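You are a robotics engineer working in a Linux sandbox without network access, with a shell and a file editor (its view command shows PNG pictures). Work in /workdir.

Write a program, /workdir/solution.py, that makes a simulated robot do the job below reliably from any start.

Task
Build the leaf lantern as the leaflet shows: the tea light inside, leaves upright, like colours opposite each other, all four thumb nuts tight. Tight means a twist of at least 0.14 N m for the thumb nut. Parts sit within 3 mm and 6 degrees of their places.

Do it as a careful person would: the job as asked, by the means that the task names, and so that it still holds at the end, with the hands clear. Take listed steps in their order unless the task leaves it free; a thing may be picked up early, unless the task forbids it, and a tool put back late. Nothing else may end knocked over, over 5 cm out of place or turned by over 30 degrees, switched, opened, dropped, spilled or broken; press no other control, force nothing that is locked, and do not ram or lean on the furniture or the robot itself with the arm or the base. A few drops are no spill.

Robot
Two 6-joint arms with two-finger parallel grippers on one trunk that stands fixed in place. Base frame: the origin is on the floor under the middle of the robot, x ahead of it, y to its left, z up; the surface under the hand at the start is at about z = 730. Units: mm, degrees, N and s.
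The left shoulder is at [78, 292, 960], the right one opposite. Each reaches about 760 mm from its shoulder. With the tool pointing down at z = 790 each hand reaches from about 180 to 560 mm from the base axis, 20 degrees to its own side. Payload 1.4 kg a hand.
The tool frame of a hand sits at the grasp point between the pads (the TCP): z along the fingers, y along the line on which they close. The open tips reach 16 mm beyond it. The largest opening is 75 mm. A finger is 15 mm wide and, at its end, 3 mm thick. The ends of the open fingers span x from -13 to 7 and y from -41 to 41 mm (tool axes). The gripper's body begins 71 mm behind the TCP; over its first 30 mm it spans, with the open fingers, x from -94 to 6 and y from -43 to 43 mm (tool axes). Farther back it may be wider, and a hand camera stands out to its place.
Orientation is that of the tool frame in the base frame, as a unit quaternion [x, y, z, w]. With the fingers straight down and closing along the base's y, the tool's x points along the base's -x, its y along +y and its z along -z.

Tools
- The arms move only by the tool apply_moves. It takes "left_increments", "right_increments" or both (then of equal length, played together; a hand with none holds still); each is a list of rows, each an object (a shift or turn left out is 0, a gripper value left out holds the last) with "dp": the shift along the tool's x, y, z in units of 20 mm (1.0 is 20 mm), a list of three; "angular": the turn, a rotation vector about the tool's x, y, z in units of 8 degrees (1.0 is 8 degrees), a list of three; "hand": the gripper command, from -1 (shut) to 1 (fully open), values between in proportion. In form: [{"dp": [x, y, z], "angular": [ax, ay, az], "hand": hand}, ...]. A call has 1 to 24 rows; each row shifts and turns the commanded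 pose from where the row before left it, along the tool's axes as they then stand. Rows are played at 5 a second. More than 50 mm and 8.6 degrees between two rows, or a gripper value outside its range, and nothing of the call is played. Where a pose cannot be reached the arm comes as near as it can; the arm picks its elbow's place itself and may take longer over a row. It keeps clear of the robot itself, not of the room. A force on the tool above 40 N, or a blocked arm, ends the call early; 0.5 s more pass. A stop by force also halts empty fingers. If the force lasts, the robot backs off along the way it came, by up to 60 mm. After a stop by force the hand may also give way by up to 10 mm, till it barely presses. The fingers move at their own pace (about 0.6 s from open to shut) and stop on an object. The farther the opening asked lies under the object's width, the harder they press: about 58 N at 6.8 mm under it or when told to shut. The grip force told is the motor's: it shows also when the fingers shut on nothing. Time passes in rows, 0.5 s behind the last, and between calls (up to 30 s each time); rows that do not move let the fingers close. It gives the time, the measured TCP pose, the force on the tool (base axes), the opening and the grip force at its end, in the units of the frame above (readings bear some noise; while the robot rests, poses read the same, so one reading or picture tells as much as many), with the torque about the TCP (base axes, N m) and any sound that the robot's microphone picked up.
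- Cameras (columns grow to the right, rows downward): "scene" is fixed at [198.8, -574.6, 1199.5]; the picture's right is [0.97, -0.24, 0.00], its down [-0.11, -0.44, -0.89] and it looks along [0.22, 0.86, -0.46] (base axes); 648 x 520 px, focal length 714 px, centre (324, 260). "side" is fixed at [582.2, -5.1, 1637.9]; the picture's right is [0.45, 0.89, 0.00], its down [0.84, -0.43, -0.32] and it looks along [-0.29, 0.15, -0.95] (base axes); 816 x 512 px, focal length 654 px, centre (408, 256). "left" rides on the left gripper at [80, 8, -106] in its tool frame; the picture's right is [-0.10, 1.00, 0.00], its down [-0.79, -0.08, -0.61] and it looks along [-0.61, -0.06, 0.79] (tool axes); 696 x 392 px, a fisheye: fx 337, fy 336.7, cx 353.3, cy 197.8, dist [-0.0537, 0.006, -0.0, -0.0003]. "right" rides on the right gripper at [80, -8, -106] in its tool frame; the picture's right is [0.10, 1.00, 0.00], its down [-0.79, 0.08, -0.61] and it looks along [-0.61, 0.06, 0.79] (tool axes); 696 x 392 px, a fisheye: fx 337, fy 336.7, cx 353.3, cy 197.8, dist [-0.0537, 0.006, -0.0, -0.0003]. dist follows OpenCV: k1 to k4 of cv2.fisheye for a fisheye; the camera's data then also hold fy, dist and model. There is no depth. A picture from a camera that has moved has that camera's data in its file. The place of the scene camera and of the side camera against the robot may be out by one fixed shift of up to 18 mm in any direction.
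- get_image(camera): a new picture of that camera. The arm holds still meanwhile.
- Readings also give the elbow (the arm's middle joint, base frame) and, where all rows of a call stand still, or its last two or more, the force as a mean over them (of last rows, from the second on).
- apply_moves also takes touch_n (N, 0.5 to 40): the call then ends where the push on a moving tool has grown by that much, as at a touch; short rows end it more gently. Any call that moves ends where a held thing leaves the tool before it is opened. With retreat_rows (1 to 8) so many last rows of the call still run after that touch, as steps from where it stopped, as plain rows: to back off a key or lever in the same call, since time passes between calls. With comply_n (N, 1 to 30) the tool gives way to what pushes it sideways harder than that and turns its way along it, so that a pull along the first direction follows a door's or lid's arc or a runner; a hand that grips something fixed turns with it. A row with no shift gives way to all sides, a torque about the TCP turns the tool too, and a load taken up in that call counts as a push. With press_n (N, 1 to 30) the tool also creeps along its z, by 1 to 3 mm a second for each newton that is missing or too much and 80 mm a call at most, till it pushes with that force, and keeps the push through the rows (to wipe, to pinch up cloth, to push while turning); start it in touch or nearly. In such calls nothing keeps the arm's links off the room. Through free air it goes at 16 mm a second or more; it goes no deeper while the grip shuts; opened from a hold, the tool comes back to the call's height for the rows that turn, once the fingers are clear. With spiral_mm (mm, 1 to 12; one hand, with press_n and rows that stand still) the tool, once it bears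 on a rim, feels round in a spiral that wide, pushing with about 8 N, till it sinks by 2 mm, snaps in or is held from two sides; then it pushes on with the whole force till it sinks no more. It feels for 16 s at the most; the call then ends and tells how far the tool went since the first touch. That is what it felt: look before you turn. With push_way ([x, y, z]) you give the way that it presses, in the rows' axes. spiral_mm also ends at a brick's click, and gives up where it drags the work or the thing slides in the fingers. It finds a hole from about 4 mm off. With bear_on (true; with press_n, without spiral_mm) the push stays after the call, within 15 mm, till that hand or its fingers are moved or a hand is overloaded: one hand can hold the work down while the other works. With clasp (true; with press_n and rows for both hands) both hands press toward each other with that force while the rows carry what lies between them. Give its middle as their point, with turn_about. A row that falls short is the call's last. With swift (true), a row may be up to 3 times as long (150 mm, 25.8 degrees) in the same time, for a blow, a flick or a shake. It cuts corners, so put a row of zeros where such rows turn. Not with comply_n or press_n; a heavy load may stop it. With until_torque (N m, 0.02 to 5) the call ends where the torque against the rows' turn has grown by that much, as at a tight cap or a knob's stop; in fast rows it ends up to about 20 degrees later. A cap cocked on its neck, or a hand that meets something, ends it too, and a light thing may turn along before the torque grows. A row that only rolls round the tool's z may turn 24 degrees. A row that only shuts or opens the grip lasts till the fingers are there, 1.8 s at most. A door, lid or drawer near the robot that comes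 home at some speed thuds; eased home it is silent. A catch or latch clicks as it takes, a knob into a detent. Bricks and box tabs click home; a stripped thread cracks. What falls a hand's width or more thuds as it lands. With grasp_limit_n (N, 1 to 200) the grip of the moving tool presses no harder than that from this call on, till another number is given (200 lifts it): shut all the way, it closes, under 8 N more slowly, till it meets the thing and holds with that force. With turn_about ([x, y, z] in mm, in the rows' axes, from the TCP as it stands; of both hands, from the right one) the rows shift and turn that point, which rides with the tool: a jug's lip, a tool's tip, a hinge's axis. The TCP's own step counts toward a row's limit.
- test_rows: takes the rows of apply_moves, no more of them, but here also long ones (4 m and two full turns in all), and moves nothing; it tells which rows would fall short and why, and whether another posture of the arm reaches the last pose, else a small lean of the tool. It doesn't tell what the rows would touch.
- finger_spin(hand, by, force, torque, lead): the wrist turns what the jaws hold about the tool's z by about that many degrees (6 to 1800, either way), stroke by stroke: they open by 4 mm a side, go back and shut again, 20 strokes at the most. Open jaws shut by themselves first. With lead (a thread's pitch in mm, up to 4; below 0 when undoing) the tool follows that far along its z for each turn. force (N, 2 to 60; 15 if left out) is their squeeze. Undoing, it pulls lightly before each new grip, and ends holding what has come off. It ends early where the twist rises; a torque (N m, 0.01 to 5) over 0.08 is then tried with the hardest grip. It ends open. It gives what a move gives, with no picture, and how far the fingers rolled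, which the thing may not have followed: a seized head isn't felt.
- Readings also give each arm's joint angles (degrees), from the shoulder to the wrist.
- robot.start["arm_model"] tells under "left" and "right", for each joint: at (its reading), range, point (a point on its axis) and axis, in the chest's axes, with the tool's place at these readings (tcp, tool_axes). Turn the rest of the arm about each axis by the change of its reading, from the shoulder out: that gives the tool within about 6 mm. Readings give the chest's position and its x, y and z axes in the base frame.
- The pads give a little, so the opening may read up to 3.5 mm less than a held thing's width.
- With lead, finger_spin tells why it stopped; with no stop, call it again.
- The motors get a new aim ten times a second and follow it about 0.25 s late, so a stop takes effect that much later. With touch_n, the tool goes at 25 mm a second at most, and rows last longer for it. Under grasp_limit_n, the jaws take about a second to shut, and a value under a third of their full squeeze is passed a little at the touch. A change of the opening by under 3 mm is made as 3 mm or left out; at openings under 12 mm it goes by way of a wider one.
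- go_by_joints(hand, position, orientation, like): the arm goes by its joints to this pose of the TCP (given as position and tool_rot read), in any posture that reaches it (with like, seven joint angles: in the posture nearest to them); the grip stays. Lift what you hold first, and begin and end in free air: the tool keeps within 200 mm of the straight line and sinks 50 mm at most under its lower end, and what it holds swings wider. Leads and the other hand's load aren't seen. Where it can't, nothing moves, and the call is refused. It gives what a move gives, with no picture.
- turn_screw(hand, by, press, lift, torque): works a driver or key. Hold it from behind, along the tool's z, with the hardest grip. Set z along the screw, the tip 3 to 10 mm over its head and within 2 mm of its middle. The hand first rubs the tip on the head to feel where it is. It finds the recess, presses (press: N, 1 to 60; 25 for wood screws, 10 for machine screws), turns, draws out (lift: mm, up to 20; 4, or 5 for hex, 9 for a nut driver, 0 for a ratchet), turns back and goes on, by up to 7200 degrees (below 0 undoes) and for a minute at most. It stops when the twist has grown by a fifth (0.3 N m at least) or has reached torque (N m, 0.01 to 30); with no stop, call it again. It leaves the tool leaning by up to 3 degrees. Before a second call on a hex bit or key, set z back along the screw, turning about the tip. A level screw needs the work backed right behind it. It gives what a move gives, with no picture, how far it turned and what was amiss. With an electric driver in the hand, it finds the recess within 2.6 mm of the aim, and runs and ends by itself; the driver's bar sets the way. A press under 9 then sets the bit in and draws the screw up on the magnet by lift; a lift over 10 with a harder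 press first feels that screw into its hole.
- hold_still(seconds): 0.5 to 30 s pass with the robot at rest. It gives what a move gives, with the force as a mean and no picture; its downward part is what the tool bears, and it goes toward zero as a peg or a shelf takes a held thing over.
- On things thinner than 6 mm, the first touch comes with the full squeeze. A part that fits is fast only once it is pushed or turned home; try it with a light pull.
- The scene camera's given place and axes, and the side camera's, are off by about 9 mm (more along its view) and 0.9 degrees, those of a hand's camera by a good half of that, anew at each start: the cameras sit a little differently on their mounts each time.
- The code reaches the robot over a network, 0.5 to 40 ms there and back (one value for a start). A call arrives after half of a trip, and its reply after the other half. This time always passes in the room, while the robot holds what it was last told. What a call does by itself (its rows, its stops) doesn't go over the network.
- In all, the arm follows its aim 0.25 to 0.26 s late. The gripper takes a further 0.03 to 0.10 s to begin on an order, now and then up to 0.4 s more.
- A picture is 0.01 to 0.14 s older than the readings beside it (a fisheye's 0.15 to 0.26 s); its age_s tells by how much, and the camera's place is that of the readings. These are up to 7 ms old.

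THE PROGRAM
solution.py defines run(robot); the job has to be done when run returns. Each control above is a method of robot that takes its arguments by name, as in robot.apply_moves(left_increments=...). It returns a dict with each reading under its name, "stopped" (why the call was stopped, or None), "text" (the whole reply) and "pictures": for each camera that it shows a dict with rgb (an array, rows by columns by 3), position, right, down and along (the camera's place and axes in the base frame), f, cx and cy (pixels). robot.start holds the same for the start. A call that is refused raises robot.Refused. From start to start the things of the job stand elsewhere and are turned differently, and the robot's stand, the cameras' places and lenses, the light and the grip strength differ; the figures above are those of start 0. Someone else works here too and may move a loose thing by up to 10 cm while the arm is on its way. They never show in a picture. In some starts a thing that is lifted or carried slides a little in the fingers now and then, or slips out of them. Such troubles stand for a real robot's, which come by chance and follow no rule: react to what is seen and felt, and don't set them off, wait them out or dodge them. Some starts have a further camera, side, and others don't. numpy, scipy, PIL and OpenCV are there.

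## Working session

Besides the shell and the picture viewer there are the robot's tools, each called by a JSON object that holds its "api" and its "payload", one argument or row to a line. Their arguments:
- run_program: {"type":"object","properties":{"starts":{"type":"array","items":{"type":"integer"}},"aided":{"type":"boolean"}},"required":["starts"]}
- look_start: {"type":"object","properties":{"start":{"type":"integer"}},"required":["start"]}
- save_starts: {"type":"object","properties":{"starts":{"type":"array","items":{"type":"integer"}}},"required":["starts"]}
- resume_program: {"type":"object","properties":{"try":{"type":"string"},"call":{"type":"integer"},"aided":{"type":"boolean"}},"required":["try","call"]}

Start 0 reads:
clock: 0.0
left_position: [275.8, 186.3, 1016.1]
left_tool_rot: [0.002, 1.0, -0.004, -0.002]
left_force: [-0.5, -0.3, 0.0]
left_torque: [-0.04, 0.02, 0.05]
left_grip_width: 75.0
left_grasp_force: 0.1
left_joint angles: [23.3, 3.0, 0.0, 93.4, 83.7, 89.5, 23.2]
left_elbow: [90.9, 287.2, 1224.0]
right_position: [272.9, -19.1, 961.8]
right_tool_rot: [-0.001, 1.0, 0.0, 0.001]
right_force: [-0.2, -0.3, 0.3]
right_torque: [0.01, 0.02, 0.0]
right_grip_width: 75.0
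right_grasp_force: 0.1
right_joint angles: [47.6, 24.2, 0.0, 79.3, 76.4, 90.1, 47.4]
right_elbow: [145.9, -205.1, 1201.0]
chest position: [0.1, -0.0, 959.9]
chest axes: [[1.0, 0.0, 0.0], [0.0, 1.0, 0.0], [0.0, 0.0, 1.0]]
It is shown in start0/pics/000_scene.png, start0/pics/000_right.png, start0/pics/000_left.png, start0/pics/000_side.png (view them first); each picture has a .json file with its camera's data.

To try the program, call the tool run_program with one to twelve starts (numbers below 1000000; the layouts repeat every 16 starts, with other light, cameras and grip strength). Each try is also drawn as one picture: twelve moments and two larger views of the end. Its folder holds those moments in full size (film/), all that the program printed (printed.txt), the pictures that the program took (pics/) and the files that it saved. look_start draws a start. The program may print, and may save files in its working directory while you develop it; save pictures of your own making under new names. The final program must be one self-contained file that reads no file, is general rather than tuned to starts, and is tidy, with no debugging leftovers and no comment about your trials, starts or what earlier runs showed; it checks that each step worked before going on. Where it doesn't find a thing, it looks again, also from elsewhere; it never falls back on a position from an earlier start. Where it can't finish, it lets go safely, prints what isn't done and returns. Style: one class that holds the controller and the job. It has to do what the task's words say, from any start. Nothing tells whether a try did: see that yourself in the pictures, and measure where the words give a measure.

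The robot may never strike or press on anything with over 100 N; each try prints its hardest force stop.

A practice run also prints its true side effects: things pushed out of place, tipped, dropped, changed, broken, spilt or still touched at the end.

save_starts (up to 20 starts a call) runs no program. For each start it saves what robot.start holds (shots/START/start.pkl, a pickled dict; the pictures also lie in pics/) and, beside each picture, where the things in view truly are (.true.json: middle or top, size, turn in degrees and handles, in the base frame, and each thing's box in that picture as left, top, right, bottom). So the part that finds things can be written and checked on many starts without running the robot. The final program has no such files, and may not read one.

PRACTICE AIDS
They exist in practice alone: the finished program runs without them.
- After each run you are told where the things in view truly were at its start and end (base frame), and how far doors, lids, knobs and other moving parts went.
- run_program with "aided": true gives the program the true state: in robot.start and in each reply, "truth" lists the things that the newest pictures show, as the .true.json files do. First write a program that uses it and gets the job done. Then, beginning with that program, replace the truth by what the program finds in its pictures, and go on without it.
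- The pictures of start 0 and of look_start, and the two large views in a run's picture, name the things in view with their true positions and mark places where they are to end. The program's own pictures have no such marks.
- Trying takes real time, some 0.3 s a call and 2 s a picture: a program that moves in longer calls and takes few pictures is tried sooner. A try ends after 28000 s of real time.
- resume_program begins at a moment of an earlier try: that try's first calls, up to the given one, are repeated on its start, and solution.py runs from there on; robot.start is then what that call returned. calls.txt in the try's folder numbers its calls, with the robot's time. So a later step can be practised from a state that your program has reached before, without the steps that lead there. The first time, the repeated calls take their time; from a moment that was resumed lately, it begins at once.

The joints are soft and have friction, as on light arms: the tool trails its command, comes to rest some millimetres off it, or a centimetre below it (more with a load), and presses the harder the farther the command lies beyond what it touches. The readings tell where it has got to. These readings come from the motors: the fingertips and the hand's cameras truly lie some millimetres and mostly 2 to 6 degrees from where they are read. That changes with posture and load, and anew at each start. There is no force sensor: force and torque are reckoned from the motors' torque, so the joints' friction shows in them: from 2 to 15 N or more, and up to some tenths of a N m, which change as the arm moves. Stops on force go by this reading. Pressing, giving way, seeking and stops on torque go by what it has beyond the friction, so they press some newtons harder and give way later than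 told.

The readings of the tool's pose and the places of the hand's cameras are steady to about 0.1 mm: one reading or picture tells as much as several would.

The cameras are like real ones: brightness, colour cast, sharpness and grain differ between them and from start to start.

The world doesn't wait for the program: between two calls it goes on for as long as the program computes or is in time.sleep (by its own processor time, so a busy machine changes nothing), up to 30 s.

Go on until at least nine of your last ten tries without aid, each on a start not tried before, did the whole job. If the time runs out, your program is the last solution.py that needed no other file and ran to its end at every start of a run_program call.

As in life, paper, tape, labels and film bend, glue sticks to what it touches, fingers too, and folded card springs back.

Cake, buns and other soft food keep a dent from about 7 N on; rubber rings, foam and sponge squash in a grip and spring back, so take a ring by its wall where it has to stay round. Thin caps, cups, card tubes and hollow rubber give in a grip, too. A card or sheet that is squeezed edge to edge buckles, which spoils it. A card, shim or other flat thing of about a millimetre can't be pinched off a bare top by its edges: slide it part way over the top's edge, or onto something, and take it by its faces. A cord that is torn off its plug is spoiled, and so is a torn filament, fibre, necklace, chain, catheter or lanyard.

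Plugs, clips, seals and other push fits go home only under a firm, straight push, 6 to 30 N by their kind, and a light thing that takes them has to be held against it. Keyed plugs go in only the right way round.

```bash
cd /workdir; ls -laR . | head -50; for f in start0/pics/*.json; do echo $f; cat $f; echo; done; nproc; free -g; python3 -V; pip list 2>/dev/null
```

```text
.:
total 16
drwxr-xr-x  4 agent agent 4096 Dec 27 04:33 .
drwxr-xr-x 22 root  root  4096 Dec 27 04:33 ..
drwxr-xr-x  2 agent agent 4096 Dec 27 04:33 pics
drwxr-xr-x  3 agent agent 4096 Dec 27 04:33 start0

./pics:
total 8
drwxr-xr-x 2 agent agent 4096 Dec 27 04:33 .
drwxr-xr-x 4 agent agent 4096 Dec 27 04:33 ..

./start0:
total 12
drwxr-xr-x 3 agent agent 4096 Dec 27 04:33 .
drwxr-xr-x 4 agent agent 4096 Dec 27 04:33 ..
drwxr-xr-x 2 agent agent 4096 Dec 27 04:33 pics

./start0/pics:
total 1868
drwxr-xr-x 2 agent agent   4096 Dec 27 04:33 .
drwxr-xr-x 3 agent agent   4096 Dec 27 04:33 ..
-rw-r--r-- 1 agent agent    269 Jan  1  1970 000_left.json
-rw-r--r-- 1 agent agent 383447 Jan  1  1970 000_left.png
-rw-r--r-- 1 agent agent    269 Jan  1  1970 000_right.json
-rw-r--r-- 1 agent agent 406413 Jan  1  1970 000_right.png
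-rw-r--r-- 1 agent agent    196 Jan  1  1970 000_scene.json
-rw-r--r-- 1 agent agent 503387 Jan  1  1970 000_scene.png
-rw-r--r-- 1 agent agent    192 Jan  1  1970 000_side.json
-rw-r--r-- 1 agent agent 589071 Jan  1  1970 000_side.png
start0/pics/000_left.json
{"position": [196.5, 196.3, 1122.5], "right": [0.0991, 0.9951, -0.0075], "down": [0.7889, -0.074, 0.61], "along": [0.6064, -0.0664, -0.7924], "f": 337.0, "cx": 353.3, "cy": 197.8, "fy": 336.7, "dist": [-0.0537, 0.006, -0.0, -0.0003], "model": "fisheye", "age_s": 0.246}
start0/pics/000_right.json
{"position": [193.8, -27.9, 1067.3], "right": [-0.1011, 0.9949, 0.0006], "down": [0.7849, 0.0794, 0.6146], "along": [0.6114, 0.0626, -0.7888], "f": 337.0, "cx": 353.3, "cy": 197.8, "fy": 336.7, "dist": [-0.0537, 0.006, -0.0, -0.0003], "model": "fisheye", "age_s": 0.18}
start0/pics/000_scene.json
{"position": [198.8, -574.6, 1199.5], "right": [0.9698, -0.2437, 0.0], "down": [-0.1111, -0.4419, -0.8901], "along": [0.217, 0.8633, -0.4557], "f": 714.3, "cx": 324.0, "cy": 260.0, "age_s": 0.077}
start0/pics/000_side.json
{"position": [582.2, -5.1, 1637.9], "right": [0.4532, 0.8914, 0.0], "down": [0.8439, -0.429, -0.3222], "along": [-0.2872, 0.146, -0.9467], "f": 653.6, "cx": 408.0, "cy": 256.0, "age_s": 0.081}
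2
               total        used        free      shared  buff/cache   available
Mem:               3           0           3           0           0           3
Swap:              0           0           0
Python 3.13.15
```

View /workdir/start0/pics/000_scene.png

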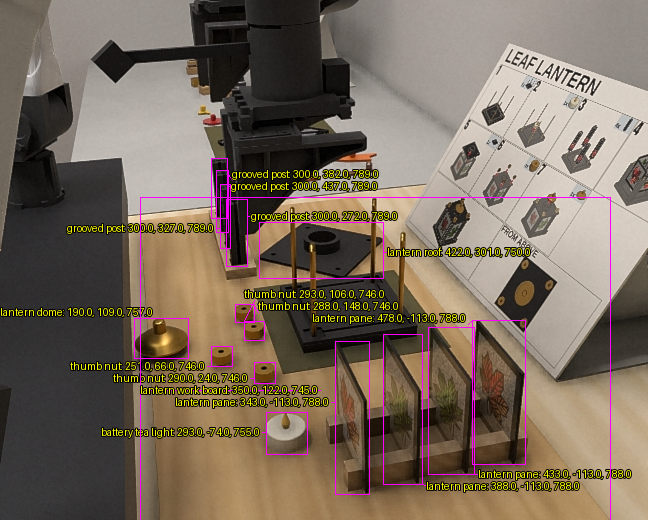

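View /workdir/start0/pics/000_right.png

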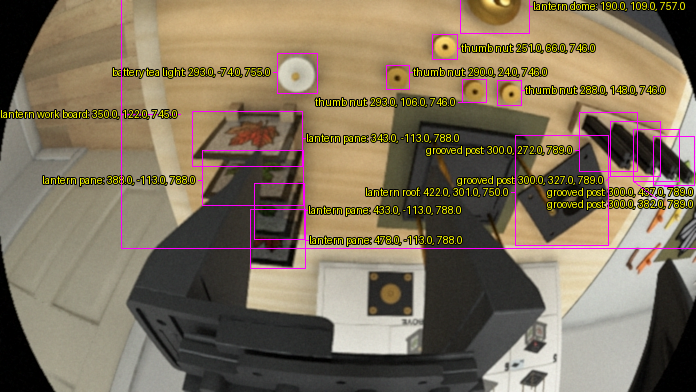

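View /workdir/start0/pics/000_left.png

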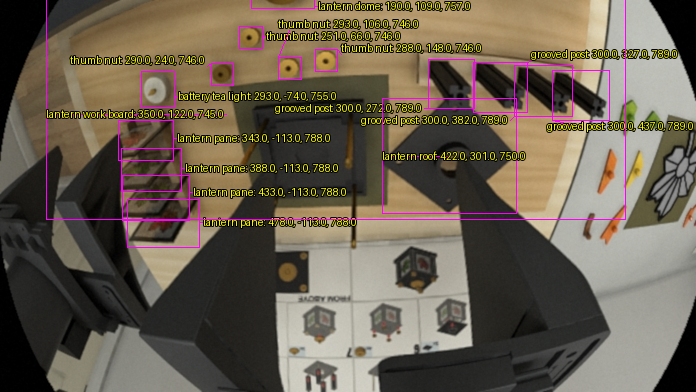

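View /workdir/start0/pics/000_side.png

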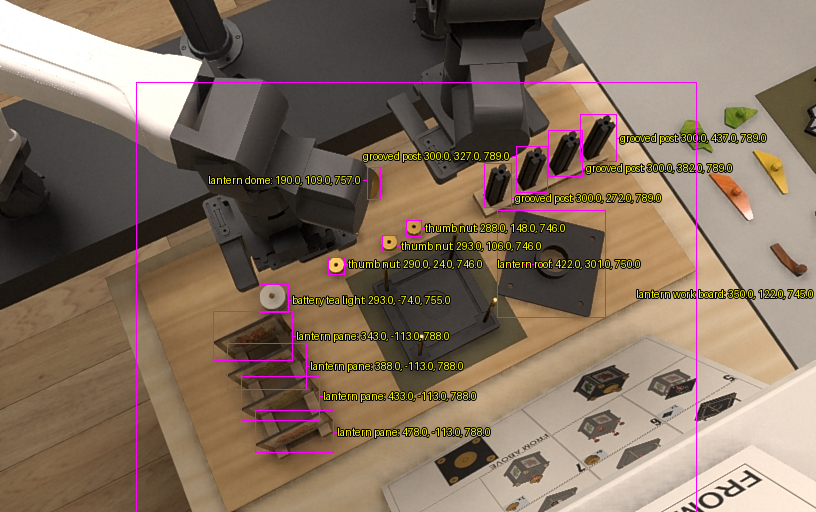

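{"api": "save_starts", "payload": {
  "starts": [0,1,2,3,4,5,6,7,8,9,10,11,12,13,14,15]
}}

```text
shots/0: start.pkl, pics/000_scene.true.json, pics/000_right.true.json, pics/000_left.true.json, pics/000_side.true.json
shots/1: start.pkl, pics/000_scene.true.json, pics/000_right.true.json, pics/000_left.true.json, pics/000_side.true.json
shots/2: start.pkl, pics/000_scene.true.json, pics/000_right.true.json, pics/000_left.true.json, pics/000_side.true.json
shots/3: start.pkl, pics/000_scene.true.json, pics/000_right.true.json, pics/000_left.true.json, pics/000_side.true.json
shots/4: start.pkl, pics/000_scene.true.json, pics/000_right.true.json, pics/000_left.true.json, pics/000_side.true.json
shots/5: start.pkl, pics/000_scene.true.json, pics/000_right.true.json, pics/000_left.true.json, pics/000_side.true.json
shots/6: start.pkl, pics/000_scene.true.json, pics/000_right.true.json, pics/000_left.true.json, pics/000_side.true.json
shots/7: start.pkl, pics/000_scene.true.json, pics/000_right.true.json, pics/000_left.true.json, pics/000_side.true.json
shots/8: start.pkl, pics/000_scene.true.json, pics/000_right.true.json, pics/000_left.true.json, pics/000_side.true.json
shots/9: start.pkl, pics/000_scene.true.json, pics/000_right.true.json, pics/000_left.true.json, pics/000_side.true.json
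shots/10: start.pkl, pics/000_scene.true.json, pics/000_right.true.json, pics/000_left.true.json, pics/000_side.true.json
shots/11: start.pkl, pics/000_scene.true.json, pics/000_right.true.json, pics/000_left.true.json, pics/000_side.true.json
shots/12: start.pkl, pics/000_scene.true.json, pics/000_right.true.json, pics/000_left.true.json, pics/000_side.true.json
shots/13: start.pkl, pics/000_scene.true.json, pics/000_right.true.json, pics/000_left.true.json, pics/000_side.true.json
shots/14: start.pkl, pics/000_scene.true.json, pics/000_right.true.json, pics/000_left.true.json, pics/000_side.true.json
shots/15: start.pkl, pics/000_scene.true.json, pics/000_right.true.json, pics/000_left.true.json, pics/000_side.true.json
```

```bash
cd /workdir; ls -R shots | head -40; cat shots/0/pics/*scene*.true.json; python3 -c "
import numpy, scipy, cv2, PIL; print(numpy.__version__, scipy.__version__, cv2.__version__, PIL.__version__)"; python3 -c "import matplotlib; print(matplotlib.__version__)"; which gcc g++ cc; df -h /workdir
```

```text
shots:
0
1
10
11
12
13
14
15
2
3
4
5
6
7
8
9

shots/0:
pics
start.pkl

shots/0/pics:
000_left.json
000_left.png
000_left.true.json
000_right.json
000_right.png
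000_right.true.json
000_scene.json
000_scene.png
000_scene.true.json
000_side.json
000_side.png
000_side.true.json

shots/1:
pics
start.pkl

{"time_s": 0.0, "things": [{"name": "battery tea light", "centre": [293.0, -74.0, 755.0], "size": [37.0, 37.0, 33.0], "yaw": 100.0, "tilt": 0, "foot_top_z": [739.0, 772.0], "box": [266, 412, 307, 454]}, {"name": "grooved post", "centre": [300.0, 437.0, 789.0], "size": [20.0, 20.0, 100.0], "yaw": -90.0, "tilt": 0, "foot_top_z": [739.0, 839.0], "box": [211, 158, 227, 218]}, {"name": "lantern pane", "centre": [343.0, -113.0, 788.0], "size": [86.0, 3.0, 98.0], "yaw": -90.0, "tilt": 2, "foot_top_z": [739.0, 837.0], "box": [335, 341, 369, 494]}, {"name": "grooved post", "centre": [300.0, 382.0, 789.0], "size": [20.0, 20.0, 100.0], "yaw": -90.0, "tilt": 0, "foot_top_z": [739.0, 839.0], "box": [216, 170, 228, 232]}, {"name": "lantern pane", "centre": [433.0, -113.0, 788.0], "size": [86.0, 3.0, 98.0], "yaw": -90.0, "tilt": 2, "foot_top_z": [739.0, 837.0], "box": [428, 327, 474, 474]}, {"name": "grooved post", "centre": [300.0, 327.0, 789.0], "size": [20.0, 20.0, 100.0], "yaw": -90.0, "tilt": 0, "foot_top_z": [739.0, 839.0], "box": [220, 184, 230, 248]}, {"name": "lantern pane", "centre": [478.0, -113.0, 788.0], "size": [86.0, 3.0, 98.0], "yaw": -90.0, "tilt": 2, "foot_top_z": [739.0, 837.0], "box": [472, 320, 525, 464]}, {"name": "grooved post", "centre": [300.0, 272.0, 789.0], "size": [20.0, 20.0, 100.0], "yaw": -90.0, "tilt": 0, "foot_top_z": [739.0, 839.0], "box": [226, 199, 247, 266]}, {"name": "lantern pane", "centre": [388.0, -113.0, 788.0], "size": [86.0, 3.0, 98.0], "yaw": -90.0, "tilt": 2, "foot_top_z": [739.0, 837.0], "box": [383, 334, 422, 484]}, {"name": "lantern roof", "centre": [422.0, 301.0, 750.0], "size": [132.0, 132.0, 21.0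], "yaw": 138.0, "tilt": 0, "foot_top_z": [739.0, 761.0], "box": [259, 222, 383, 278]}, {"name": "lantern dome", "centre": [190.0, 109.0, 757.0], "size": [58.0, 58.0, 37.0], "yaw": 77.0, "tilt": 0, "foot_top_z": [739.0, 776.0], "box": [134, 318, 188, 358]}, {"name": "thumb nut", "centre": [251.0, 66.0, 746.0], "size": [22.0, 22.0, 14.0], "yaw": -65.0, "tilt": 0, "foot_top_z": [739.0, 753.0], "box": [211, 346, 232, 366]}, {"name": "thumb nut", "centre": [290.0, 24.0, 746.0], "size": [22.0, 22.0, 14.0], "yaw": 5.0, "tilt": 0, "foot_top_z": [739.0, 753.0], "box": [254, 362, 275, 383]}, {"name": "thumb nut", "centre": [288.0, 148.0, 746.0], "size": [22.0, 22.0, 14.0], "yaw": 158.0, "tilt": 0, "foot_top_z": [739.0, 753.0], "box": [235, 304, 254, 322]}, {"name": "thumb nut", "centre": [293.0, 106.0, 746.0], "size": [22.0, 22.0, 14.0], "yaw": -101.0, "tilt": 0, "foot_top_z": [739.0, 753.0], "box": [244, 321, 264, 340]}, {"name": "lantern work board", "centre": [350.0, 122.0, 745.0], "size": [720.0, 350.0, 31.0], "yaw": -90.0, "tilt": 0, "foot_top_z": [730.0, 761.0], "box": [140, 197, 610, 520]}]}2.3.5 1.16.1 4.12.0 12.3.0
Filesystem      Size  Used Avail Use% Mounted on
/dev/vda        252G  1.4G   80G   2% /Traceback (most recent call last):
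  File "<string>", line 1, in <module>
    import matplotlib; print(matplotlib.__version__)
    ^^^^^^^^^^^^^^^^^
ModuleNotFoundError: No module named 'matplotlib'
which: no gcc in (/usr/local/sbin:/usr/local/bin:/usr/sbin:/usr/bin:/sbin:/bin)
which: no g++ in (/usr/local/sbin:/usr/local/bin:/usr/sbin:/usr/bin:/sbin:/bin)
which: no cc in (/usr/local/sbin:/usr/local/bin:/usr/sbin:/usr/bin:/sbin:/bin)
```

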